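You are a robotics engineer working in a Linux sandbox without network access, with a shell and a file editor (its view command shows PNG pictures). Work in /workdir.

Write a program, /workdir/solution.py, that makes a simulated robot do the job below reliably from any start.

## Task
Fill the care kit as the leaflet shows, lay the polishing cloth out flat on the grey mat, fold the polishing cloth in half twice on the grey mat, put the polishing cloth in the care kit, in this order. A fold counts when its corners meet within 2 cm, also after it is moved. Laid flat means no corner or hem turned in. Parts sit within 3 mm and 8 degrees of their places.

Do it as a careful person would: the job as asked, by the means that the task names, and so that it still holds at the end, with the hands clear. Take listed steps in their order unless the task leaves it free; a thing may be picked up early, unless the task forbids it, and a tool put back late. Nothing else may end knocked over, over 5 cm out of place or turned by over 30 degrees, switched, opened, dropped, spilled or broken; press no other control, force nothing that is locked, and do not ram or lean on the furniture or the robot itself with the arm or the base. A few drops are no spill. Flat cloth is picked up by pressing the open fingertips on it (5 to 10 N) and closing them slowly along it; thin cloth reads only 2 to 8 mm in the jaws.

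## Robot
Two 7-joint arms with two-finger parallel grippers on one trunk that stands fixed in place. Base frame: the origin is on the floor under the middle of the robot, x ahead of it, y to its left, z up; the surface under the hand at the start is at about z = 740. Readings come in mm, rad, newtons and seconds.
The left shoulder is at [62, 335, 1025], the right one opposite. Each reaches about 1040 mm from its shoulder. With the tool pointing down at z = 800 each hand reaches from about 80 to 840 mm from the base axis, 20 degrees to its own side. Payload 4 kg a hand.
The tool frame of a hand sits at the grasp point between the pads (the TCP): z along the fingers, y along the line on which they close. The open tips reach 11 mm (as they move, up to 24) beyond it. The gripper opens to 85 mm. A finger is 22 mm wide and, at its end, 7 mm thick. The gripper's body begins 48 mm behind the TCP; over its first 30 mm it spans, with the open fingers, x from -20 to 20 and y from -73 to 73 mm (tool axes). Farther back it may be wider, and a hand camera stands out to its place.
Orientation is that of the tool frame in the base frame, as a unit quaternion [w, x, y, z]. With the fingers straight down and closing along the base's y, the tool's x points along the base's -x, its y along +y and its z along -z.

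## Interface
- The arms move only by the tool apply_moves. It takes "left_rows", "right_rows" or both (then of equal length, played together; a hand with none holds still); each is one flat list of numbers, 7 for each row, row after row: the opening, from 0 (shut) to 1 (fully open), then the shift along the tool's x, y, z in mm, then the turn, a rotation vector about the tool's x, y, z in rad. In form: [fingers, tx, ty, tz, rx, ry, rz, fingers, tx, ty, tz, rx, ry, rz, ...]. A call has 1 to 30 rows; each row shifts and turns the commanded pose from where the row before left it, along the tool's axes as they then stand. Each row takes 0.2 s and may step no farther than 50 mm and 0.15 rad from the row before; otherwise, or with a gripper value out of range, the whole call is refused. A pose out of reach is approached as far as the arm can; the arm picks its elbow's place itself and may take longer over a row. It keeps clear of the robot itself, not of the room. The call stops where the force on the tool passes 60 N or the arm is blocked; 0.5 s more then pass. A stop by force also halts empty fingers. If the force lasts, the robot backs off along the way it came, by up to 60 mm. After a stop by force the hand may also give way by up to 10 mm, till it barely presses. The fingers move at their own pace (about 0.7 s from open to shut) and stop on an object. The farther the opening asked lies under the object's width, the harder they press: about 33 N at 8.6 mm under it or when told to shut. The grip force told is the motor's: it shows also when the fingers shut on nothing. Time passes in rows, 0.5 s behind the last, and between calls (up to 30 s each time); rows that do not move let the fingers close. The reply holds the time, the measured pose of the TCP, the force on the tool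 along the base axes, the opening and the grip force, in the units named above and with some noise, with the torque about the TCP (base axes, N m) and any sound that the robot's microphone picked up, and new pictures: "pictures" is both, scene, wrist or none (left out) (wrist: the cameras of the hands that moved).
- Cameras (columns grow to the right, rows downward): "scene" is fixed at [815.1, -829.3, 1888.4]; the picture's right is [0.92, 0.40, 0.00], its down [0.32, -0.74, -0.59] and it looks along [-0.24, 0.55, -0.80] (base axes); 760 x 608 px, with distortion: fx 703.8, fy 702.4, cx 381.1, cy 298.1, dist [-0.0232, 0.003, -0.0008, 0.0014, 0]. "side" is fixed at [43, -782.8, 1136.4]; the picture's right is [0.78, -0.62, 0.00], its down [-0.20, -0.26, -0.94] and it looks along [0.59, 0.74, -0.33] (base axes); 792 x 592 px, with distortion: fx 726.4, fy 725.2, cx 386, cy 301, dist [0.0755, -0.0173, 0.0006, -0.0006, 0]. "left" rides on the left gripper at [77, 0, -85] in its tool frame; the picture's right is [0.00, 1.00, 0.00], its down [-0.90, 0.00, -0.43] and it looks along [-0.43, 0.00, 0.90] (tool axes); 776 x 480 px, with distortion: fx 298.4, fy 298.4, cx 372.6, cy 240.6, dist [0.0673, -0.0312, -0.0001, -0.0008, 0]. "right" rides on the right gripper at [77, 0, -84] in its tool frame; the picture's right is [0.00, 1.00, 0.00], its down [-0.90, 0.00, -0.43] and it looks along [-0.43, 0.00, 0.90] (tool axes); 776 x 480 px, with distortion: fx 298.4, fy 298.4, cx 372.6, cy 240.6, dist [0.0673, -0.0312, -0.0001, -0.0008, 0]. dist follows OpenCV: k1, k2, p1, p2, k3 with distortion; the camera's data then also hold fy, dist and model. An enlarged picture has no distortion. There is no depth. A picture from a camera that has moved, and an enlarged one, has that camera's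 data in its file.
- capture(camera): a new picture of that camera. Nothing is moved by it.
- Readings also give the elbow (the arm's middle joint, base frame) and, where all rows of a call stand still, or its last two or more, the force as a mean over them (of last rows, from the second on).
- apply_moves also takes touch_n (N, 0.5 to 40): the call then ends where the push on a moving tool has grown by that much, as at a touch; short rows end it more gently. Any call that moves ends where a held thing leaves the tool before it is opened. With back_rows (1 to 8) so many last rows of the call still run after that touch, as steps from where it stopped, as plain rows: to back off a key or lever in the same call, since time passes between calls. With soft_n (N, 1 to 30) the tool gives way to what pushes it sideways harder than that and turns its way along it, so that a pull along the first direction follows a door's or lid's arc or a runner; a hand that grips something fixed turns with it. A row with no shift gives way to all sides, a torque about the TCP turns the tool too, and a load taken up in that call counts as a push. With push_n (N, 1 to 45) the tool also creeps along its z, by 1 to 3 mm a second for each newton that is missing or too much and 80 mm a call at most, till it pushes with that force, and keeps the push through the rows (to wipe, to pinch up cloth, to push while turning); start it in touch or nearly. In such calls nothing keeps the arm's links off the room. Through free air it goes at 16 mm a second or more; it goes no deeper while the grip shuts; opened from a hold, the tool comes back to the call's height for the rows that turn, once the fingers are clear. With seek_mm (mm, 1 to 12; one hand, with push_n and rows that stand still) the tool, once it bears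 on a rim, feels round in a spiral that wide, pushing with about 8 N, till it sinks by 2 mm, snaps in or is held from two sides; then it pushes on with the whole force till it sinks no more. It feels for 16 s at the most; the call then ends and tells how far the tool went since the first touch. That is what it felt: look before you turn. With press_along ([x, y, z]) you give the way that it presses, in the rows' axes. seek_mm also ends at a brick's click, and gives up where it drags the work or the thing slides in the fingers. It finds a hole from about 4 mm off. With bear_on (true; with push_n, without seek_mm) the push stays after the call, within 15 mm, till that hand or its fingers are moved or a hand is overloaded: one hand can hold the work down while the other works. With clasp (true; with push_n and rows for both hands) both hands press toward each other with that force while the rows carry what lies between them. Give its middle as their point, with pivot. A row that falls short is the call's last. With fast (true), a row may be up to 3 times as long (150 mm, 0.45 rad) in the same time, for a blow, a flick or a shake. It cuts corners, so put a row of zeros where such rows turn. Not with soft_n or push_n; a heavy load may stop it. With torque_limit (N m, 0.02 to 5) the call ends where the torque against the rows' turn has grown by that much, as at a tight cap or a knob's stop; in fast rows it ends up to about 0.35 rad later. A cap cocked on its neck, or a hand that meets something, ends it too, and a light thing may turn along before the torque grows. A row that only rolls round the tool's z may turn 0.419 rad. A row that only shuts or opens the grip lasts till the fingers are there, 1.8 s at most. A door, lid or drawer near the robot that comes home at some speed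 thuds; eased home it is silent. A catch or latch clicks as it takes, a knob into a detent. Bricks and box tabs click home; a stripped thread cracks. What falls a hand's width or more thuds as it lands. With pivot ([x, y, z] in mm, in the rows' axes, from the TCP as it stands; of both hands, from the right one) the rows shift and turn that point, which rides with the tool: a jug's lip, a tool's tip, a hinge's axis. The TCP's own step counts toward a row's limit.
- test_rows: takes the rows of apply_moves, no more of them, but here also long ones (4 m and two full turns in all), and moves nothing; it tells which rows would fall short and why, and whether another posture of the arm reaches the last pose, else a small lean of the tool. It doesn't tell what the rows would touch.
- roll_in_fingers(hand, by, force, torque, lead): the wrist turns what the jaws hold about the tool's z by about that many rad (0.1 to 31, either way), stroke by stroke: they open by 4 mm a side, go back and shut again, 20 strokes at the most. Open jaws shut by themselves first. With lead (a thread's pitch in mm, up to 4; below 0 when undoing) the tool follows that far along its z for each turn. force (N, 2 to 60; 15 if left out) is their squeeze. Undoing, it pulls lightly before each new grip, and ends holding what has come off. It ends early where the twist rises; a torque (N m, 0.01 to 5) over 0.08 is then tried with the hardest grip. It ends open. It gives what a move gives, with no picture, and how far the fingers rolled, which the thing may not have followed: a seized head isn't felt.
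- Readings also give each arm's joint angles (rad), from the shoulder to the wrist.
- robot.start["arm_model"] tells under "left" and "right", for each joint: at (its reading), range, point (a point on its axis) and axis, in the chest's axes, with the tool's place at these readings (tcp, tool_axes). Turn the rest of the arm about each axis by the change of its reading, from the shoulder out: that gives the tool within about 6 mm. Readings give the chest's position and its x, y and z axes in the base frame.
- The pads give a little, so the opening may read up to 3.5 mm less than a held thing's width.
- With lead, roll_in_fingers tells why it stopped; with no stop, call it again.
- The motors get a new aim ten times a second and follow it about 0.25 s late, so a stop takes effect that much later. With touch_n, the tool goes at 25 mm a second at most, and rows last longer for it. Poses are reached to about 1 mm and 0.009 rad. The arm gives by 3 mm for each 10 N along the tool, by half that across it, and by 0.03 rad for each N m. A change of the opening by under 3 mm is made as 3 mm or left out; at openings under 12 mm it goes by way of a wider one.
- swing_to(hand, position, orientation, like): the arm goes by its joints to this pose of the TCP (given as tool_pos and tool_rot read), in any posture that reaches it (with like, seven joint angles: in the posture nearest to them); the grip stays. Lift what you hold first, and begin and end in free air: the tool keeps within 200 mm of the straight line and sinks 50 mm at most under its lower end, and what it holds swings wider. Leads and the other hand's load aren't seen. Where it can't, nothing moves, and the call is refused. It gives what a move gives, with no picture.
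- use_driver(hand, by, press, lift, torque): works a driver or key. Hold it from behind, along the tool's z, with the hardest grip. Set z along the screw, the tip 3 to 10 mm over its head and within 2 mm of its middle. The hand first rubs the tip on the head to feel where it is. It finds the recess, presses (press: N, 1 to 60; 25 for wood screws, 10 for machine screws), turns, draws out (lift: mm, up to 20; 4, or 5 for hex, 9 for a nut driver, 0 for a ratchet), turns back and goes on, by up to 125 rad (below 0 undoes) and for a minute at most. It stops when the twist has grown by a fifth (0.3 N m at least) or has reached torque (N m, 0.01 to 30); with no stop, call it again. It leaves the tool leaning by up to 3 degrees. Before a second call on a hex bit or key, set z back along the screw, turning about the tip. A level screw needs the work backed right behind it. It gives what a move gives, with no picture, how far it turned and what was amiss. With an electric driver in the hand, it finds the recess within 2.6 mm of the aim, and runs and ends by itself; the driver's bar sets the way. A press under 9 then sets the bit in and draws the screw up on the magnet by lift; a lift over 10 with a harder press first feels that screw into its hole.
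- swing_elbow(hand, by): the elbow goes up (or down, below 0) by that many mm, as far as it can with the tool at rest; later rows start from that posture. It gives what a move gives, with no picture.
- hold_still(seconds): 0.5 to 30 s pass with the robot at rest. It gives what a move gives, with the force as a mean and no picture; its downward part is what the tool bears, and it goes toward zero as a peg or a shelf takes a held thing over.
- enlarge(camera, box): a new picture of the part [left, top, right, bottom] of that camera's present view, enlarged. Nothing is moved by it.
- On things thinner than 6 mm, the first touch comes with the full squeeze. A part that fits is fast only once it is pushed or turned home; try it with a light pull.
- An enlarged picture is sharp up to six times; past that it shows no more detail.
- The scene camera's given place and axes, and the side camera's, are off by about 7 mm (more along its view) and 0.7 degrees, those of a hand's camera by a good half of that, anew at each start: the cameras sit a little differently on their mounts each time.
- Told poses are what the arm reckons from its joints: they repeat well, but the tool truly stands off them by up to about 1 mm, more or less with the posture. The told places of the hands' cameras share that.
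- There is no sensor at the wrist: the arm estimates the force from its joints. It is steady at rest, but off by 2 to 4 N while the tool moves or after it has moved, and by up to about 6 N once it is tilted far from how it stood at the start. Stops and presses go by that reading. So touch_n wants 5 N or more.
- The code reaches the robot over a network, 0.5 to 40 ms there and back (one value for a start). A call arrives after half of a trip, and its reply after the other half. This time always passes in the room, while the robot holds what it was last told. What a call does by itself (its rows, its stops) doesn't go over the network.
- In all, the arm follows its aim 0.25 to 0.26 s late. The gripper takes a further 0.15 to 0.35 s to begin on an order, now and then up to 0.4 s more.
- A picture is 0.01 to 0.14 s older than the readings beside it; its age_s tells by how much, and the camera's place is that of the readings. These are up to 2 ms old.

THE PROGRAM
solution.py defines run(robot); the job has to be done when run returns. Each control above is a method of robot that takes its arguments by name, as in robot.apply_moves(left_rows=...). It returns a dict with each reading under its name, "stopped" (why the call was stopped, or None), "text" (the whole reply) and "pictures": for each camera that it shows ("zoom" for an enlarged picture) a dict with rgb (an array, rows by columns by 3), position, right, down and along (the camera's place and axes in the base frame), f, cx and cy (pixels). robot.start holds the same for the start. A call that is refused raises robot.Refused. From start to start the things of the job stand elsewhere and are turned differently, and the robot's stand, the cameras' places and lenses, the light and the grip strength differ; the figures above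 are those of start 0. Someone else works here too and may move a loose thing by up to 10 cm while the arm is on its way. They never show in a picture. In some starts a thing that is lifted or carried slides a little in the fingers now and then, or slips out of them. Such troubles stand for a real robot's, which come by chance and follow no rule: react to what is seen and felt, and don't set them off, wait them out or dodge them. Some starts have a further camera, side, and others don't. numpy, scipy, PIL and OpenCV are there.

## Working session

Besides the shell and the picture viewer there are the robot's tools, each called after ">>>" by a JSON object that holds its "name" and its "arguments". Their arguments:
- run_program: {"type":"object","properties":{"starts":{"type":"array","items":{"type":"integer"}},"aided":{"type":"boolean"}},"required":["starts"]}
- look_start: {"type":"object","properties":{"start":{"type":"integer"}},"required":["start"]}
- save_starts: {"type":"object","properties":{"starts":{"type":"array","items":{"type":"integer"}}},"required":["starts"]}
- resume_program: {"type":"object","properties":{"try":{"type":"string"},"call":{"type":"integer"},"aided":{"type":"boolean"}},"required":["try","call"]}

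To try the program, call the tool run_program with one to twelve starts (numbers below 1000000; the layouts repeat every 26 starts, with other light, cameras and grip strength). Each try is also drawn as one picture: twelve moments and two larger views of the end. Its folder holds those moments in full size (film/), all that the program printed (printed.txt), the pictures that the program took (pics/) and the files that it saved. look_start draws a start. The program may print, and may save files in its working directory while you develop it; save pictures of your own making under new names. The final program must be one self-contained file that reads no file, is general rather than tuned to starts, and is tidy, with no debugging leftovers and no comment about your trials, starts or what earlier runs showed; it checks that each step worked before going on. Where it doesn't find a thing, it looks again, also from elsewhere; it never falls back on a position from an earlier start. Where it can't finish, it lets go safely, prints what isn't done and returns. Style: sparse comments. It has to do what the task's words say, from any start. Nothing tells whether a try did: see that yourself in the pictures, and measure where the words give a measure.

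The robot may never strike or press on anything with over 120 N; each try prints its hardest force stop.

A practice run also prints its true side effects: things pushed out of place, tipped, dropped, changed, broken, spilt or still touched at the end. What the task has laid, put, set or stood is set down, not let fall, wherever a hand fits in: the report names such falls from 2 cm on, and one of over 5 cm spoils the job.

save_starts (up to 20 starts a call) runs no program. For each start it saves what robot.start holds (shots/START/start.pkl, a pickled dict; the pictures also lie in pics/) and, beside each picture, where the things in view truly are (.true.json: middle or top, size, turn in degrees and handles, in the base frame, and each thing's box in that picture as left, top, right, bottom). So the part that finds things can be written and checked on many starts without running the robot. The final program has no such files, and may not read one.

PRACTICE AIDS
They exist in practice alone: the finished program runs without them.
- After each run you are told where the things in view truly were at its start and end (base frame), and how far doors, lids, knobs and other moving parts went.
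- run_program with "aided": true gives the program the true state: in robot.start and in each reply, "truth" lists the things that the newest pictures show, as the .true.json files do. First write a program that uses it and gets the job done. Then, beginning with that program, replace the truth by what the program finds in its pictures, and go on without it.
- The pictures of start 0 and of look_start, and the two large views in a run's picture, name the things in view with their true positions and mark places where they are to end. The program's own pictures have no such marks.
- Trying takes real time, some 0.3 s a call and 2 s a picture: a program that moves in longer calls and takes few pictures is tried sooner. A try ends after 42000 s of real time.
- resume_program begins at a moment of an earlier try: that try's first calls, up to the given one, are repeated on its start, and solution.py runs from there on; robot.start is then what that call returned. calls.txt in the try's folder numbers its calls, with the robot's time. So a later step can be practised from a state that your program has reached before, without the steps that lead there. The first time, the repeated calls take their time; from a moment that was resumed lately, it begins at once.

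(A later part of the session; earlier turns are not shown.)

```bash
cd /workdir; cat dev/e6.py; cat dev/w1.py; cat dev/mk.sh; cat dev/mkr.sh; cat dev/show.sh
```

```text
def tell(f, tag, centre=None, half=100):
    if centre is not None: snap(f.arms, centre, half)
    log('   ', tag, widths(f.arms), [f.arms.read(h, 'contact_force') for h in HANDS], ints(tc()[0]))
def run(robot):
    arms, f = resumed(robot, CAL); log(os.getcwd(), variant())
    base = {h: arms.pose(h) for h in HANDS}; way = unit(level(base['right'].axes[:, 1])); way *= np.sign(way[0]); az = bearing(way)
    ref = abreast({h: np.zeros(3) for h in HANDS}, az, 0, 0, UPRIGHT)
    pins = {h: level(base[h].place - ref[h].place, CLOTH) for h in HANDS}; log(pins, az)
    for h in HANDS: arms.goal[h] = arms.goal[h]._replace(width=0)
    C = level(pins['right'], TABLE + 15) + vec(0, 60, 0)
    back, depth = [(22, 0.5), (22, 2.5), (30, 0.5)][variant() % 3]
    def at(x, z, w, hands=HANDS): return abreast({h: pins[h] + way * (x + w / 2) + UP * z for h in hands}, az, 0, w, UPRIGHT)
    tell(f, 'held', C)
    arms.go(*(at(-w / 8, 7, w) for w in (0, 14, 28, 42, 56, 56))); tell(f, 'open', C)
    arms.go({**at(-7, 62, 56), 'step': 20}, {**at(-back, 62, 0), 'rows': 3}, at(-back, 62, 0), at(-back, 62, 0)); tell(f, 'up', C)
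    arms.go(at(-back, 20, 0), {**at(-back, depth, 0), 'step': 8}, at(-back, depth, 0)); tell(f, 'down', C)
    arms.go(*(at(-back, depth, w) for w in np.arange(5, 46, 5))); tell(f, 'half', C)
    arms.go(*(at(-back, depth, w) for w in np.arange(50, 86, 5)), at(-back, depth, 85)); tell(f, 'wide', C)
    arms.go({**at(-back, 25, 85), 'step': 10}, at(-back, 90, 85)); tell(f, 'off', C)
    f.look({hand: arms.moved(hand, vec(0, SIDE[hand] * 40, 40)) for hand in HANDS}); tell(f, 'end', C)
class Enough(Exception): pass
A, B = {}, dict(drag=70, tail=18, pin=34, sweep=4)
PLAN = {364: A, 366: A, 383: A, 386: B, 365: B, 372: B, 379: A, 371: B,
        368: dict(drop='one'), 375: dict(drop='both', **B), 378: dict(drop='one', **B), 367: dict(drop='first')}
_reached = Folder.reached
def reached(self, stage, cloth):
    r = _reached(self, stage, cloth)
    if stage: log('   reached', stage, bool(r))
    if not r and (stage > 1 and stage > self.stage or self.arms.reply['t'] > LIMIT) or r and stage == 1 and 'drop' in V: raise Enough()
    return r
Folder.reached = reached
_put_down = Folder.put_down
def put_down(self):
    import sys; log('   MISHAP', repr(sys.exc_info()[1])[:150]); _put_down(self)
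Folder.put_down = put_down
_note = Folder.note
def note(self, tag):
    _note(self, tag)
    if tag == 'hung' and V.get('drop') in ('one', 'both'):
        if V['drop'] == 'both':
            self.arms.go({h: self.arms.moved(h, vec(190, 0, -60)) for h in HANDS})
        self.arms.go({h: Pose(width=20) for h in (HANDS if V['drop'] == 'both' else ['right'])}, {'right': Pose(), 'rows': 3}); V['drop'] = 'done'; self.last_area = 1
        raise Slipped('forced')
Folder.note = note
def pinch(self, grip, width, *approach, press=3.2, pace=6):
    arms, hands = self.arms, list(grip(0, 0))
    closing = np.linspace(width, 13, int((width - 13) / pace) + 1)[1:]
    arms.go(*approach, grip(14, width), *([grip(14, width)] * 3 * (pace == 4)))
    down = [grip(z, width) for z in (5, 0, -press, -press)]
    if pace == 4:
        def wrench(): return {h: np.r_[arms.read(h, 'contact_force')[2], arms.pose(h).axes[:, 0] @ arms.read(h, 'torque') * 100] for h in hands}
        a = wrench(); arms.go(*down, down[-1], down[-1]); b = wrench(); down = []; log('   load', {h: b[h] - a[h] for h in hands})
    arms.go(*down, *(grip(-press, w) for w in closing), grip(-2, 0), grip(-2, 0))
    log('   pinch', width, widths(arms))
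    return all(arms.holds(hand) for hand in hands)
Folder.pinch = pinch
for name in ('brush', 'trail', 'stroke'): traced(Folder, name)
LIMIT = 190
def run(robot):
    V.update(PLAN.get(startno(), {})); robot = Spy(robot); arms = Arms(robot); mat, kit, views = survey(arms); f = Folder(arms, mat, kit); log(V)
    if V.get('drop') == 'first': f.last_area = 1
    try:
        f.put_away(); log('DONE', arms.reply['t'], tc()[0].tolist())
    except (Trouble, Enough) as e:
        log('TROUBLE', repr(e)); say(arms, 'trouble', *HANDS)
#!/bin/bash
cd /workdir; cat src/[a-i]_*.py dev/spy.py dev/wc.py dev/w0.py "$@" > solution.py; python dev/undef.py solution.py
#!/bin/bash
# dev/mkr.sh source_run experiment.py : builds a resume experiment
cd /workdir; n=$(ls runs | tail -1 | cut -c1-3); cat src/[a-i]_*.py dev/spy.py dev/wc.py dev/w0.py dev/v0.py "$2" > solution.py
echo "FIRST = $((10#$n + 1))" >> solution.py; echo "CAL = \"$(grep -h '^cal' runs/$1/log.txt | head -1)\"" >> solution.py; python dev/undef.py solution.py
#!/bin/bash
cd /workdir; date; for r in $(ls runs | tail -${1:-1}); do tail -n +2 runs/$r/log.txt | cut -c1-240; done
python - "$@" <<'PY'
import sys, glob, cv2, os
sys.path.insert(0, 'dev'); from mont import mont
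n = int(sys.argv[1]) if len(sys.argv) > 1 else 1
fs = [f for r in sorted(os.listdir('runs'))[-n:] for f in sorted(glob.glob(f'runs/{r}/pics/*zoom.png'))]; W = int(sys.argv[3]) if len(sys.argv) > 3 else 520
ims = [cv2.resize(cv2.imread(f), (W, int(W * .78)), interpolation=cv2.INTER_AREA) for f in fs]
if ims: cv2.imwrite('view/z.png', mont(ims, int(sys.argv[2]) if len(sys.argv) > 2 else 3, 1.0, [f[5:8] + '/' + f[-12:-9] for f in fs]))
PY
```

```bash
cd /workdir; cat src/e_cloth_sight.py src/g_parts.py
```

```text
# ---------------------------------------------------------------- seeing the cloth

CLOTH, CLOTH_SIZE = TABLE + 1, 300.0

Tip = namedtuple("Tip", "place index angle inward")


def yellowness(rgb):
    return (rgb[..., :2].min(2) - rgb[..., 2]) / (rgb.max(2) + 10)


def cloth_mask(views, chart):
    """Where every view that has a clear look shows yellow."""
    least = np.full(chart.points.shape[:2], np.inf)
    for view in views:
        tone = view.sample(yellowness(cv2.GaussianBlur(view.rgb, (0, 0), 0.7)), chart.points)
        least = np.minimum(least, np.where(view.sample(view.clear, chart.points) > 0.99, tone, np.inf))
    least[np.isinf(least)] = 0
    disc = cv2.getStructuringElement(cv2.MORPH_ELLIPSE, (11, 11))
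    core = cv2.dilate(cv2.erode(np.uint8(least > 0.36), np.ones((3, 3))), disc, iterations=2)
    return cv2.morphologyEx(core & (least > 0.2), cv2.MORPH_CLOSE, disc)


class Outline:
    """The cloth's rim as seen from above: a point every millimetre, counter-clockwise."""

    def __init__(self, views, centre, azimuth=0.0):
        chart = Chart(centre, (340, 460), 1.0)
        mask = cloth_mask(views, chart)
        self.inside = chart.points[cv2.distanceTransform(mask, cv2.DIST_L2, 3) > 22] - UP
        rims = cv2.findContours(mask, cv2.RETR_EXTERNAL, cv2.CHAIN_APPROX_NONE)[0]
        rim = max(rims, key=cv2.contourArea, default=None)
        self.area = 0.0 if rim is None else cv2.contourArea(rim) / CLOTH_SIZE ** 2
        if self.area < 0.04:
            raise Trouble("the cloth is not to be seen")
        rim = ndimage.gaussian_filter1d(rim[:, 0].astype(float), 1.2, axis=0, mode="wrap")
        points = chart.place(rim[:, 1], rim[:, 0]) - UP
        if np.cross(points, np.roll(points, -1, 0))[:, 2].sum() < 0:
            points = points[::-1]
        run = np.cumsum(np.linalg.norm(points - np.roll(points, 1, 0), axis=1))
        self.points = np.stack([np.interp(np.arange(int(run[-1])), run, p, period=run[-1]) for p in points.T], 1)
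        self.centre = self.points.mean(0)

        # Sides and corners of the box-like shape, from the far left corner round by the left side.
        self.azimuth = azimuth + wrap(cv2.minAreaRect(self.points[:, :2].astype(np.float32))[2] - azimuth, 90)
        ends = [self.extreme(self.azimuth + 45 + 90 * k) for k in range(4)]
        self.corners = self.points[ends]
        self.sides = [self.between(a, b) for a, b in zip(ends, np.roll(ends, -1))]
        self.lengths = np.linalg.norm(self.corners - np.roll(self.corners, -1, 0), axis=1)

    def extreme(self, azimuth):
        return int(np.argmax(self.points @ heading(azimuth)))

    def along(self, index, steps):
        return unit(self.points[(index + steps) % len(self.points)] - self.points[index])

    def between(self, first, last):
        return np.roll(self.points, -first, 0)[:(last - first) % len(self.points) + 1]

    def middle(self, side):
        points = self.sides[side]
        return points[len(points) // 2]

    def tips(self, scale=18):
        ahead, behind = (np.roll(self.points, s, 0) - self.points for s in (-scale, scale))
        angle = np.degrees(np.arctan2(np.cross(ahead, behind)[:, 2], (ahead * behind).sum(1))) % 360
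        sharpest = ndimage.minimum_filter1d(angle, 2 * scale, mode="wrap")
        return [Tip(self.points[i], i, angle[i], unit(unit(ahead[i]) + unit(behind[i])))
                for i in np.flatnonzero((angle == sharpest) & (angle < 128))]

    def ends(self, ahead):
        """Left and right end of the far (1) or near (-1) edge; a ripple's tip stands out ahead, not aside."""
        return [self.points[self.extreme(self.azimuth + SIDE[hand] * (90 - 28 * ahead))] for hand in HANDS]

    def line(self, side):
        """A point on the side's middle part and the unit vector along it."""
        points = self.sides[side]
        points = points[len(points) // 5:len(points) - len(points) // 5]
        return points.mean(0), unit(np.arange(len(points)) @ (points - points.mean(0)))

    def is_open(self):
        """All four corners are out; ripples may remain."""
        return self.area > 0.83 and self.lengths.min() > 225

    def is_sharp(self, corner):
        return any(tip.angle < 112 and norm(tip.place - self.corners[corner]) < 5 for tip in self.tips())

    def is_flat(self):
        return self.area > 0.92 and self.lengths.min() > 277 and all(map(self.is_sharp, range(4)))

    def is_strip(self):
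        """Halves that miss each other make the shape longer or wider."""
        return self.area > 0.44 and 280 < self.lengths[::2].min() and (self.lengths < (313, 158, 313, 158)).all()

    def is_square(self):
        return 0.21 < self.area < 0.266 and 122 < self.lengths.min() and self.lengths.max() < 161


# ---------------------------------------------------------------- filling the kit

Grip = namedtuple("Grip", "hand azimuth lean room useful")

INSERTING = 50, 25              # azimuth and lean of the right hand at the sockets
RIGHTING_LEAN = 55              # a toppled part is taken at this lean and turned by a right angle


def upright(seen):
    return seen.axis[2] > 0.7


def grasp(part, seen, axes):
    """The open hand round the part."""
    width = 2 * part.radius
    if abs(seen.axis[2]) > 0.7:
        base = seen.foot if upright(seen) else seen.foot + seen.axis * part.height
        return Pose(base + UP * part.grip - axes[:, 2] * (tip_length(width) - 1), axes, width + 16)
    point = seen.foot + seen.axis * min(part.grip, part.height / 2 + 2) - UP * min(part.radius - 2.5, 10)
    return touching(point, axes, width)._replace(width=width + 16)


def workable(hand, pose):
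    return in_reach(hand, pose) and in_reach(hand, pose._replace(place=level(pose.place, TABLE + 125)))


def room(pose, obstacles):
    """The hand's least level distance from upright cylinders (x, y, top, radius) that reach up to it."""
    tip, half = tip_length(pose.width), pose.width / 2
    points = [(x, s * (half + y), tip - z) for x in (-12, 12) for s in (1, -1) for y, z in ((0, 0), (9, 0), (10, 20), (18, 40), (28, 62))]
    points += [(x, y, z) for x, z, wide in ((-22, -48, 45), (22, -48, 45), (60, -75, 25), (102, -80, 25), (-45, -80, 35), (-75, -110, 30))
               for y in (-wide, 0, wide)]
    points = pose.place + np.array(points) @ pose.axes.T
    gaps = np.linalg.norm(points[:, None, :2] - obstacles[:, :2], axis=2) - obstacles[:, 3]
    return float(np.min(gaps, where=points[:, 2:] < obstacles[:, 2] + 6, initial=99))


class Packer:
    """Only the right hand reaches the sockets; what is too far for it, the left hand brings nearer."""

    def __init__(self, arms, mat, kit, views):
        self.arms, self.mat, self.kit = arms, mat, kit
        self.seated = []
        self.seen = {part: locate(part, views, mat.at(50, 370), (290, 220)) for part in PARTS}
        self.note_cloth(views)

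    def note_cloth(self, views):
        chart = Chart(self.mat.at(z=CLOTH + 6), (260, 360), 2.0)
        self.cloth = chart.points[::4, ::4][cloth_mask(views, chart)[::4, ::4] > 0]

    def socket(self, part, z=KIT_FLOOR):
        return self.kit.at(*SOCKETS[PARTS.index(part), :2], z)

    def empty(self):
        return [i for i, part in enumerate(PARTS) if part not in self.seated]

    def obstacles(self, but):
        rim = [(x, y) for x in (-262, 40) for y in range(-105, 106, 15)] + [(x, y) for y in (-112, 112) for x in range(-260, 41, 15)]
        rows = [[*self.kit.at(x, y, KIT_RIM), 2] for x, y in rim]
        for part, seen in self.seen.items():
            if seen and part is not but:
                for share in (0.25, 0.75):
                    middle = seen.foot + seen.axis * part.height * share
                    rows.append([*middle[:2], seen.foot[2] + sink(part, -seen.axis), part.radius])
        return np.array(rows)

    def rest(self, hand):
        place = self.mat.at(-150, 0) if hand == "right" else self.mat.at(-170, 0)
        return {hand: Pose(vec(max(place[0], 450), 570 if hand == "left" else -290, TABLE + 250), aim(0, 22), 85)}

    def risen(self, *hands, height=125):
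        """The leg, if one is needed, that lifts the hands clear of the parts."""
        places = {hand: self.arms.goal[hand].place for hand in hands}
        leg = {hand: Pose(level(place, TABLE + height)) for hand, place in places.items() if place[2] < TABLE + height - 5}
        return [{**leg, "step": 25}] if leg else []

    def call(self, hand):
        """Clears the table's middle for one hand."""
        other = HANDS[hand == "left"]
        if norm(self.arms.goal[other].place - self.rest(other)[other].place) > 10:
            self.arms.go(*self.risen(other), self.rest(other))
        self.arms.ease()

    # Looking

    def search(self, part):
        """Looks over the whole table, from other places each time."""
        arms, mat = self.arms, self.mat
        for back, height in ((-130, 300), (-40, 330), (-170, 230)):
            views = []
            for y, azimuth in ((0, 0), (130, 15), (-110, -15)):
                views += arms.look(*self.risen(*HANDS, height=170), {
                    hand: Pose(level(vec(max(470, mat.x + back), np.clip(mat.y, -40, 30) + SIDE[hand] * 210 + 30 + y), TABLE + height), aim(azimuth, 25), 85)
                    for hand in HANDS}).values()
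            self.note_cloth(views)
            found = [locate(part, views, mat.at(x, y), half) for x, y, half in ((50, 380, (290, 210)), (-30, 0, (210, 200)), (-20, -330, (220, 160)))]
            self.seen[part] = max(filter(None, found), key=lambda seen: seen.score, default=None)
            if self.seen[part]:
                return
        raise Trouble(f"the {part.name} is not to be seen")

    def viewpoints(self, hand, point):
        """Two poses in reach from which the point is seen near and aslant."""
        for offset in (0, -40, 40, -80, 80, -110):
            for lean in (25, 44):
                azimuth = bearing(point - SHOULDER[hand]) + offset
                ahead, aside = heading(azimuth), heading(azimuth + 90)
                shifts = -ahead * 160, aside * np.sign(aside @ vec(-1, 0.5, 0)) * 70 - ahead * 85
                poses = [Pose(level(point, TABLE + 125) + shift, aim(azimuth, lean), 85) for shift in shifts]
                if all(in_reach(hand, pose) for pose in poses):
                    return poses
        raise Blocked("a part cannot be looked at")

    def inspect(self, part, hand):
        """Finds the part and its neighbours anew from close by."""
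        point = self.seen[part].foot
        self.call(hand)
        views = [self.arms.look(*self.risen(hand), {hand: pose})[hand] for pose in self.viewpoints(hand, point)]
        self.seen[part] = locate(part, views, point, (130, 130))
        for other, seen in self.seen.items():
            if other is not part and other not in self.seated:
                found = locate(other, views, point, (130, 130))
                self.seen[other] = found if found and found.score > 0.6 else seen

    def check_sockets(self, parts):
        arms, kit = self.arms, self.kit
        self.call("right")
        views = [arms.look(*self.risen("right"), {"right": Pose(kit.at(-125, y, TABLE + 150), aim(kit.yaw + 20, 25), 85)})["right"] for y in (-70, 20)]
        self.kit = track_kit(views, kit, [i for i, part in enumerate(PARTS) if part not in parts]) or kit
        self.seated = [part for part in parts if is_seated(part, views, self.socket(part))]
        self.seen.update({part: Sighting(self.socket(part), UP, 1.0) for part in parts})

    # Planning

    def choose_grip(self, part, seen):
        """The hand and attitude that leave room round the part; a useful grip can insert it or, if toppled, right it."""
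        obstacles, options = self.obstacles(part), []
        for hand in HANDS:
            radial = bearing(seen.foot - SHOULDER[hand])
            around = radial + np.arange(-100, 101, 10)
            if upright(seen):
                attitudes = [(azimuth, lean) for lean in {"left": (20, 32, 44), "right": INSERTING[1:]}[hand] for azimuth in around]
            elif seen.axis[2] < -0.7:
                attitudes = [(azimuth, RIGHTING_LEAN) for azimuth in around]
            else:
                footward = bearing(-seen.axis)
                attitudes = [(footward, RIGHTING_LEAN)] + [(footward + flip, lean) for flip in (0, 180) for lean in (25, 10, -10)]
            for azimuth, lean in attitudes:
                pose, askew = grasp(part, seen, aim(azimuth, lean)), abs(wrap(azimuth - radial))
                if askew < 105 and workable(hand, pose):
                    gap = room(pose, obstacles)
                    useful = hand == "right" if upright(seen) else lean == RIGHTING_LEAN
                    merit = min(gap, 22) + 4 * min(gap - 6, 0) + 16 * useful - 0.05 * askew - 0.15 * abs(lean - 25) * upright(seen)
                    options.append((merit, Grip(hand, wrap(azimuth), lean, gap, useful)))
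        return max(options, default=(0, None))[1]

    def free_spot(self, part, grip):
        """A bare place from which the part can be taken usefully; gives the part's pose there, the hand's and its azimuth."""
        hand, seen, others = grip.hand, self.seen[part], self.obstacles(part)
        held, righting = grasp(part, seen, aim(grip.azimuth, grip.lean)), grip.lean == RIGHTING_LEAN

        def merit(spot):
            bare = min(np.linalg.norm(self.cloth[:, :2] - spot[:2], axis=1).min(initial=200),
                       (np.linalg.norm(others[:, :2] - spot[:2], axis=1) - others[:, 3]).min() - 25) - part.radius
            y = self.mat.local(spot)[1] - MAT_HALF
            return min(bare, 45) + 3 * min(bare - 15, 0) + 8 * (y > 0) - 15 * (abs(y) < part.radius + 4) - 0.05 * abs(spot[0] - 530)

        best = -np.inf, None
        for spot in sorted((self.mat.at(x, y) for x in range(-175, -20, 25) for y in range(80, 340, 25)), key=merit, reverse=True):
            for offset in (-90, 90, -75, 75) if righting else (0, -30, 30, -60, 60, -85, 85, -100, 100):
                azimuth = bearing(spot - SHOULDER[hand]) + SIDE[hand] * offset
                axes = aim(azimuth, grip.lean - 90 * righting)
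                spin = axes @ held.axes.T
                axis = spin @ seen.axis
                goal = Sighting(spot + UP * sink(part, axis) - level(axis) * part.height / 2, axis, 1.0)
                pose = Pose(goal.foot + spin @ (held.place - seen.foot), axes, held.width)
                onward = all(workable(hand, pose._replace(axes=aim(azimuth, lean))) for lean in (grip.lean, grip.lean - 45 * righting)) \
                    and workable(hand, pose) and self.choose_grip(part, goal)
                gap = min(room(pose, others), onward.room, 20) - 25 * (not onward.useful) if onward else -np.inf
                if gap > 12:
                    return goal, pose, azimuth
                best = max(best, (gap, (goal, pose, azimuth)), key=lambda option: option[0])
        if best[1] is None:
            raise Trouble(f"there is no free place for the {part.name}")
        return best[1]

    # Handling

    def take(self, part, grip):
        arms, hand, width = self.arms, grip.hand, 2 * part.radius
        pose = grasp(part, self.seen[part], aim(grip.azimuth, grip.lean))
        arms.go({hand: pose._replace(place=level(pose.place, TABLE + 125))}, {hand: pose._replace(place=pose.place + UP * 45), "step": 25},
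                {hand: pose, "step": 14}, {hand: Pose()}, {hand: Pose(width=width + 3)}, {hand: Pose(width=width - 7 - 3 * (part.colour == "black")), "rows": 2},
                {hand: Pose(), "rows": 2})
        if not arms.holds(hand) or arms.pose(hand).width > width + 4:
            raise Slipped(f"the {part.name} was missed")

    def carry(self, part, hand, *poses, clear=0.0):
        """Legs that lift the part just over all that is in the way and take it to above the poses."""
        now, base = self.arms.goal[hand], self.seen[part].foot[2] - sink(part, self.seen[part].axis)
        track = np.linspace(now.place[:2], poses[-1].place[:2], 40)
        things = np.vstack([self.obstacles(part), np.c_[self.cloth[:, :2], np.tile((TABLE + 32, 0), (len(self.cloth), 1))]])
        gaps = np.linalg.norm(things[:, None, :2] - track, axis=2).min(1) - things[:, 3]
        top = things[gaps < part.radius + 40, 2].max(initial=max(base, TABLE + clear)) + 10
        z = now.place[2] - base + max(top, base + 10, TABLE + clear)
        return [{hand: Pose(level(now.place, z)), "step": 18}] + [{hand: Pose(level(pose.place, z), pose.axes)} for pose in poses]

    def move(self, hand, *legs, **options):
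        return self.arms.go(*legs, step=30, holding=[hand], **options)

    def let_go(self, part, hand):
        arms = self.arms
        arms.go({hand: Pose(width=2 * part.radius + 9), "rows": 2}, {hand: Pose(), "rows": 2}, {hand: arms.moved(hand, UP * 36), "step": 14},
                *self.risen(hand))

    def set_down(self, part, hand, place):
        self.move(hand, {hand: Pose(place + UP * 14), "step": 20})
        self.move(hand, {hand: Pose(place - UP * 4), "step": 6}, touch_n=6)
        self.let_go(part, hand)

    def shift(self, part, grip):
        """Brings the part to a free place, and rights it on the way if the grip allows."""
        hand = grip.hand
        goal, pose, azimuth = self.free_spot(part, grip)
        self.take(part, grip)
        turning = [Pose(pose.place, aim(azimuth, grip.lean))] * (grip.lean == RIGHTING_LEAN)
        self.move(hand, *self.carry(part, hand, *turning, pose, clear=50 * len(turning)))
        self.set_down(part, hand, pose.place)
        self.seen[part] = goal

    def insert(self, part, grip):
        arms, hand, seen = self.arms, "right", self.seen[part]
        standing = Sighting(np.zeros(3), UP, 1.0)
        self.take(part, grip)
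        for attempt in range(3):
            kit, axes = self.kit, aim(self.kit.yaw + INSERTING[0], INSERTING[1])
            reach = grasp(part, standing, axes).place
            before = self.socket(part, INSERT_TOP + 22) - heading(kit.yaw) * 70
            legs = self.carry(part, hand, Pose(before + reach, axes)) if attempt == 0 else []
            self.move(hand, *legs, {hand: Pose(before + reach, axes), "step": 20})
            view = arms.look({hand: Pose()}, holding=[hand])[hand]
            self.kit = track_kit([view], kit, self.empty()) or kit
            if norm(self.kit.at() - kit.at()) < 15:
                break
        due = arms.pose(hand).place - reach
        reach = reach + due - foot_in_hand(part, view, due, unit(level(axes[:, 0])))
        self.move(hand, {hand: Pose(self.socket(part, INSERT_TOP + 22) + reach), "step": 24}, {hand: Pose(self.socket(part, INSERT_TOP + 12) + reach)})
        self.move(hand, {hand: Pose(self.socket(part, KIT_FLOOR - 3) + reach), "step": 5}, touch_n=8)

        def depth():
            return INSERT_TOP + reach[2] - arms.pose(hand).place[2]

        self.note(f"inhand {reach - grasp(part, standing, axes).place} depth {depth():.1f}")
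        press = {"push_n": 10, "press_along": (axes.T @ -UP).tolist()}
        if depth() < 12:
            self.move(hand, {hand: Pose(), "rows": 5}, **press)
        if depth() < 4:
            self.move(hand, {hand: Pose(), "rows": 8}, seek_mm=5, **press)
        if depth() < 4:
            floor = self.kit.at(-120, 0, KIT_FLOOR)
            self.move(hand, {hand: arms.moved(hand, UP * 25), "step": 12}, {hand: Pose(level(floor, INSERT_TOP + 22) + reach)})
            self.set_down(part, hand, floor + reach)
            self.seen[part] = seen._replace(foot=floor)
        else:
            self.let_go(part, hand)
            self.check_sockets(self.seated + [part])

    def advance(self, part):
        if self.seen[part] is None or not self.choose_grip(part, self.seen[part]):
            self.search(part)
        before = self.seen[part]
        grip = self.choose_grip(part, before)
        if grip is None:
            raise Trouble(f"the {part.name} is out of reach")
        self.inspect(part, grip.hand)
        seen = self.seen[part]
        again = seen and self.choose_grip(part, seen)
        if again and again.hand == grip.hand and norm(seen.foot - before.foot) < 30:
            (self.insert if upright(seen) and again.useful else self.shift)(part, again)

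    def release(self):
        """After a mishap: lowers what is still held until it bears on something, and opens the hands."""
        arms = self.arms
        for hand in HANDS:
            if arms.holds(hand):
                arms.go({hand: Pose(level(arms.goal[hand].place, TABLE + 25)), "step": 6}, touch_n=6)
            if arms.goal[hand].width < 85:
                arms.go({hand: Pose(width=min(85, arms.pose(hand).width + 14)), "rows": 4}, *self.risen(hand))

    def fill(self):
        for _ in range(40):
            part = next((part for part in PARTS if part not in self.seated), None)
            if part is None:
                return
            try:
                self.advance(part)
            except (Slipped, Blocked):
                self.release()
                self.seen[part] = None
        raise Trouble(f"the {part.name} would not go into its socket")

    def note(self, tag):
        pass
```

```bash
cd /workdir; cat dev/spy.py dev/wc.py dev/w0.py dev/v0.py dev/t10.py; cat dev/w2.py
```

```text
# ---- development only
import os, pickle, time
TRUTH = {}
np.set_printoptions(precision=1, suppress=True, linewidth=200)
def log(*a):
    with open("log.txt", "a") as f: print(*a, file=f)
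def startno(): return int(re.search(r"start(\d+)", os.getcwd())[1])
def say(arms, tag, *hands):
    r = arms.reply
    log(f"[{arms.robot.n}] t={r['t']} {tag}", *[f"| {h[0]} p={r[h+'_tool_pos']} F={r[h+'_contact_force']} w={r[h+'_grip_width']} gf={r[h+'_finger_force']}" for h in hands])
def snap(arms, centre, half=170):
    c = arms.robot.start['pictures'].get('side')
    if c is None: return
    d = centre - c["position"]; z = d @ c["along"]; u, v = c["cx"] + c["f"] * d @ c["right"] / z, c["cy"] + c["f"] * d @ c["down"] / z
    k = half * c["f"] / z; H, W = c["rgb"].shape[:2]
    try: arms.robot.enlarge(camera='side', box=[int(max(0, u - k)), int(max(0, v - k * .78)), int(min(W, u + k)), int(min(H, v + k * .78))])
    except Exception as e: log('snap', e)
class Spy:
    def __init__(self, robot): self.robot, self.start, self.n, self.Refused = robot, robot.start, 0, robot.Refused; self.note(robot.start, 'start')
    def note(self, r, name):
        for t in r.get("truth") or []: TRUTH[t["name"] + ("_top" if "top" in t else "")] = t
        extra = [l[:260] for l in r["text"].split("\n") if not l.startswith(("left_", "right_", "chest", "t:")) and "joints allow" not in l and l.strip() and name not in ('start', 'enlarge', 'capture')]
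        if extra: log(f"    <{self.n}>", *extra)
        if r.get("pictures") and name != 'enlarge':
            slim = {k: v for k, v in r.items() if k != 'pictures'}
            slim['pictures'] = {c: {k: v for k, v in p.items() if k != 'rgb'} for c, p in r['pictures'].items()}
            pickle.dump((slim, dict(TRUTH)), open(f"r{self.n:03d}.pkl", "wb"))
    def __getattr__(self, name):
        def call(**kw):
            r = getattr(self.robot, name)(**kw); self.n += 1; self.note(r, name); return r
        return call
def ints(a): return np.round(a).astype(int).tolist()
def tc():
    c = TRUTH['polishing cloth']; return np.array(c['own_corners'], float), c
def cloth_truth():
    if 'polishing cloth' not in TRUTH: return ''
    C, c = tc(); P = C[:, :2]
    return f"T {ints(P)} open={c['lies_open']} top={c['top_z']:.0f} max={max(norm(a - b) for a in P for b in P):.0f}"
def traced(cls, name, after=None):
    old = getattr(cls, name, None)
    if old is None: return
    def new(self, *a, **k):
        if after is None: log(f"[{self.arms.robot.n}] t={self.arms.reply['t']} {name}")
        r = old(self, *a, **k)
        if after: after(self, r, *a, **k)
        return r
    setattr(cls, name, new)
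def widths(arms): return ' '.join(f"{h[0]}={arms.read(h, 'grip_width')}/{arms.read(h, 'finger_force'):.0f}" for h in HANDS)
def seen(self, o, *a, **k): log(f"  [{self.arms.robot.n}] see A={o.area:.3f} L={ints(o.lengths)} tips={[int(t.angle) for t in o.tips()]}", cloth_truth())
for name in ('spread', 'tug', 'shake_out', 'put_down', 'fold_once', 'fold_twice', 'stow', 'flatten', 'untuck'): traced(Folder, name)
traced(Folder, 'look', seen); traced(Folder, 'stow', seen)
traced(Folder, 'pinch', lambda self, r, grip, width, *a, **k: log('   pinch', width, widths(self.arms)))
_survey = survey
def survey(arms):
    mat, kit, views = _survey(arms); log('cal', ints(mat), TRUTH['grey mat_top']['top'], arms.mounts); return mat, kit, views
def note(self, tag):
    log('   ', tag, widths(self.arms), ints(tc()[0]))
Folder.note = note
Packer.note = lambda self, tag: log('   ', tag)
def part_truth(part):
    t = TRUTH.get(part.name)
    return t and (vec(*t['centre']), t['tilt'])
def seen_line(part, s):
    t = part_truth(part)
    if s is None or t is None: return f"{part.colour} seen={s is not None} true={t}"
    return f"{part.colour} at {ints(s.foot)} err={s.foot + s.axis * part.height / 2 - t[0]} tilt={math.degrees(math.acos(np.clip(s.axis[2], -1, 1))):.0f}/{t[1]} s={s.score:.2f}"
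def ptrace(name, after=None):
    old = getattr(Packer, name)
    def new(self, *a, **k):
        if after is None: log(f"[{self.arms.robot.n}] t={self.arms.reply['t']} {name}", *[x.colour if isinstance(x, Part) else f"{x.hand[0]} az={x.azimuth:.0f} lean={x.lean} room={x.room:.0f}" for x in a if isinstance(x, (Part, Grip))])
        r = old(self, *a, **k)
        if after: after(self, r, *a, **k)
        return r
    setattr(Packer, name, new)
for name in ('search', 'shift', 'insert', 'release'): ptrace(name)
ptrace('__init__', lambda self, r, *a: [log('  survey', seen_line(p, s)) for p, s in self.seen.items()])
for name in ('inspect', 'search'): ptrace(name, lambda self, r, part, *a: log(f'  [{self.arms.robot.n}] saw', seen_line(part, self.seen[part])))
ptrace('take', lambda self, r, part, grip: log('   took', widths(self.arms), part_truth(part)))
_is_seated = is_seated
def is_seated(part, views, foot):
    r = _is_seated(part, views, foot); t = part_truth(part); log('   seated', part.colour, r, *is_seated.last, 'true', t[0] - foot - UP * part.height / 2, t[1]); return r
def resumed(robot, text):
    robot = Spy(robot); arms = Arms(robot)
    m = eval(re.search(r"cal (\[.*?\]) (\[.*?\])", text)[2]); M = eval(re.search(r"(\{'left.*?\})", text)[1], {'array': np.array})
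    for h in HANDS: arms.mounts[h][:] = M[h]; arms.goal[h] = arms.goal[h]._replace(width=85 if arms.goal[h].width > 84 else arms.goal[h].width)
    log(text); mat = Frame(m[0] + 0.5, m[1], 0); return arms, Folder(arms, mat, Frame(mat.x + 92, mat.y - 322, 0))
def snap(arms, centre, half=170, cam='side'):
    if cam not in CAMS:
        try: CAMS[cam] = arms.robot.capture(camera=cam)['pictures'][cam]
        except Exception: CAMS[cam] = None
    c = CAMS[cam]
    if c is None: return
    d = centre - c["position"]; z = d @ c["along"]; u, v = c["cx"] + c["f"] * d @ c["right"] / z, c["cy"] + c["f"] * d @ c["down"] / z
    k = half * c["f"] / z; H, W = c["rgb"].shape[:2]
    arms.robot.enlarge(camera=cam, box=[int(max(0, u - k)), int(max(0, v - k * .78)), int(min(W, u + k)), int(min(H, v + k * .78))])
CAMS = {}
def variant():
    """Counts the runs of this solution, so that several resumes in a row try several variants."""
    mine = int(os.path.basename(os.getcwd())[:3]) if os.path.basename(os.getcwd())[:3].isdigit() else 0
    return mine - FIRST
exec(open('/workdir/dev/pv.py').read())
for run in sorted(glob.glob('/workdir/runs/050_*')):
    V_=list(views_of(run)); c=max(x[0] for x in V_ if x[0]<=8); vs=[v for n,h,v,T,r in V_ if n==c]; T=[T for n,h,v,T,r in V_ if n==c][0]; m=T['grey mat_top']['top']
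    f=Folder(None,Frame(m[0],m[1],0),None); cloth=Outline(vs,f.mat.at(z=CLOTH+1)); tips=f.far_edge(cloth)
    if not tips: print(run[-3:],'none'); continue
    g=f.edge_grips(cloth,{h:t.index for h,t in tips.items()})
    if not g: print(run[-3:],'no grips'); continue
    P={h:touching(p,a,38) for h,(p,w,a) in g.items()}
    print(run[-3:],m[:2],[ (int(bearing(a[:,0])),int(math.degrees(math.acos(-a[2,2])))) for p,w,a in g.values()],[int(norm((P['left'].place-P['left'].axes[:,2]*d)-(P['right'].place-P['right'].axes[:,2]*d))) for d in (0,150,310)])
def run(robot):
    robot = Spy(robot); arms = Arms(robot); mat, kit, views = survey(arms)
    try:
        Packer(arms, mat, kit, views).fill(); log('DONE', arms.reply['t'])
    except Trouble as e:
        log('TROUBLE', repr(e)); say(arms, 'trouble', *HANDS); arms.go({h: Pose() for h in HANDS}, pictures='both')
```

```bash
cd /workdir; grep -l -i "left the tool\|lost its hold\|slid" runs/*/log.txt runs/*/printed.txt 2>/dev/null | head -50; echo; grep -i "left the tool\|lost its hold" runs/*/log.txt | cut -c1-220 | head -50; ls runs | wc -l; ls runs | tr '\n' ' '
```

```text
runs/008_start0/log.txt
runs/008_start12/log.txt
runs/013_start59/log.txt
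runs/014_start59/log.txt
runs/015_start1/log.txt
runs/018_start1/log.txt
runs/018_start2/log.txt
runs/018_start5/log.txt
runs/019_start22/log.txt
runs/019_start4/log.txt
runs/020_start104/log.txt
runs/024_start175/log.txt
runs/027_start157/log.txt
runs/044_start321/log.txt
runs/045_start338/log.txt
runs/004_start0/printed.txt
runs/027_start157/printed.txt

runs/008_start0/log.txt:  resync left [ 13.2  -0.8 -15.4] stopped in row 10 (left hand): the held thing left the tool; the commanded pose is now the measured one
runs/008_start0/log.txt:  resync right [ 12.5   1.1 -15.4] stopped in row 10 (left hand): the held thing left the tool; the commanded pose is now the measured one
runs/008_start0/log.txt:   (left the tool, row 10 )
runs/008_start12/log.txt:  resync left [ 1.1  0.2 -1.6] stopped in row 10 (left hand): the held thing left the tool; the commanded pose is now the measured one
runs/008_start12/log.txt:  resync right [ 0.8 -0.3 -2.1] stopped in row 10 (left hand): the held thing left the tool; the commanded pose is now the measured one
runs/008_start12/log.txt:   (left the tool, row 10 )
runs/013_start59/log.txt:  resync right [-0.6 -2.4 -0.2] stopped in row 4 (right hand): the held thing left the tool; the commanded pose is now the measured one
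runs/013_start59/log.txt:   (left the tool, row 4 )
runs/014_start59/log.txt:  resync left [52.3 -0.2 39.7] stopped in row 10 (right hand): the held thing left the tool; the commanded pose is now the measured one
runs/014_start59/log.txt:  resync right [52.7 -0.3 38.8] stopped in row 10 (right hand): the held thing left the tool; the commanded pose is now the measured one
runs/014_start59/log.txt:   (left the tool, row 10 )
runs/015_start1/log.txt:   (left the tool, row 12 ) [([542.2, 88.4, 1072.1], 0.0), ([541.4, -108.4, 1071.5], 2.1)]
runs/018_start1/log.txt:TROUBLE Slipped('the right hand lost its hold')
runs/018_start2/log.txt:    <32> the right tool went since the first touch: [1.6, -4.6, -10.4] stopped in row 8 (right hand): the held thing left the tool; the commanded pose is now the measured one
runs/018_start5/log.txt:    <59> stopped in row 10 (right hand): the held thing left the tool; the commanded pose is now the measured one
runs/018_start5/log.txt:TROUBLE Slipped('the right hand lost its hold')
runs/019_start22/log.txt:    <32> stopped in row 10 (left hand): the held thing left the tool; the commanded pose is now the measured one
runs/019_start4/log.txt:    <4> stopped in row 10 (left hand): the held thing left the tool; the commanded pose is now the measured one
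runs/019_start4/log.txt:TROUBLE Slipped('the left hand lost its hold')
runs/020_start104/log.txt:    <30> stopped in row 4 (left hand): the held thing left the tool; the commanded pose is now the measured one
runs/024_start175/log.txt:    <13> stopped in row 3 (right hand): the held thing left the tool; the commanded pose is now the measured one
runs/027_start157/log.txt:    <4> stopped in row 4 (left hand): the held thing left the tool; the commanded pose is now the measured one
runs/044_start321/log.txt:    <20> stopped in row 7 (right hand): the held thing left the tool; the commanded pose is now the measured one
runs/044_start321/log.txt:    <30> stopped in row 10 (right hand): the held thing left the tool; the commanded pose is now the measured one
runs/044_start321/log.txt:    <64> stopped in row 7 (right hand): the held thing left the tool; the commanded pose is now the measured one
runs/045_start338/log.txt:    <17> stopped in row 7 (right hand): the held thing left the tool; the commanded pose is now the measured one
runs/045_start338/log.txt:   MISHAP Slipped('the right hand lost its hold')
185
003_start0 004_start0 005_start0 006_start0 006_start1 006_start19 007_start0 007_start104 007_start130 007_start156 007_start182 007_start208 007_start234 007_start26 007_start260 007_start286 007_start52 007_start78 008_start0 008_start1 008_start12 008_start19 008_start6 008_start7 009_start111 009_start137 009_start33 009_start59 009_start7 009_start85 010_start85 011_start111 011_start137 011_start33 011_start59 011_start7 011_start85 012_start59 013_start59 014_start111 014_start137 014_start33 014_start59 014_start7 014_start85 015_start0 015_start1 015_start11 015_start14 015_start15 015_start19 015_start4 015_start7 016_start0 017_start0 017_start1 017_start11 017_start14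 017_start19 017_start2 017_start22 017_start3 017_start4 017_start5 017_start6 017_start7 018_start0 018_start1 018_start11 018_start14 018_start19 018_start2 018_start3 018_start5 018_start6 018_start7 019_start0 019_start1 019_start11 019_start14 019_start15 019_start19 019_start2 019_start22 019_start3 019_start4 019_start6 019_start7 020_start104 020_start105 020_start106 020_start107 020_start108 020_start111 020_start112 020_start115 020_start118 020_start119 020_start120 020_start123 021_start118 022_start118 023_start130 023_start131 023_start132 023_start133 023_start134 023_start135 023_start136 023_start138 023_start141 023_start145 023_start149 023_start152 024_start156 024_start157 024_start158 024_start159 024_start160 024_start161 024_start162 024_start164 024_start167 024_start171 024_start175 024_start178 025_start157 026_start157 027_start157 028_start157 029_start157 030_start157 031_start157 032_start157 033_start157 034_start157 035_start157 036_start157 037_start157 038_start157 039_start157 040_start157 041_start157 042_start157 043_start312 043_start313 043_start314 043_start315 043_start316 043_start317 043_start318 043_start319 043_start320 043_start321 043_start322 043_start323 044_start312 044_start317 044_start319 044_start321 045_start338 045_start339 045_start340 045_start345 045_start346 045_start353 045_start357 045_start360 046_start353 047_start353 048_start340 049_start340 050_start364 050_start365 050_start366 050_start367 050_start368 050_start371 050_start372 050_start375 050_start378 050_start379 050_start383 050_start386 051_start364 
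```

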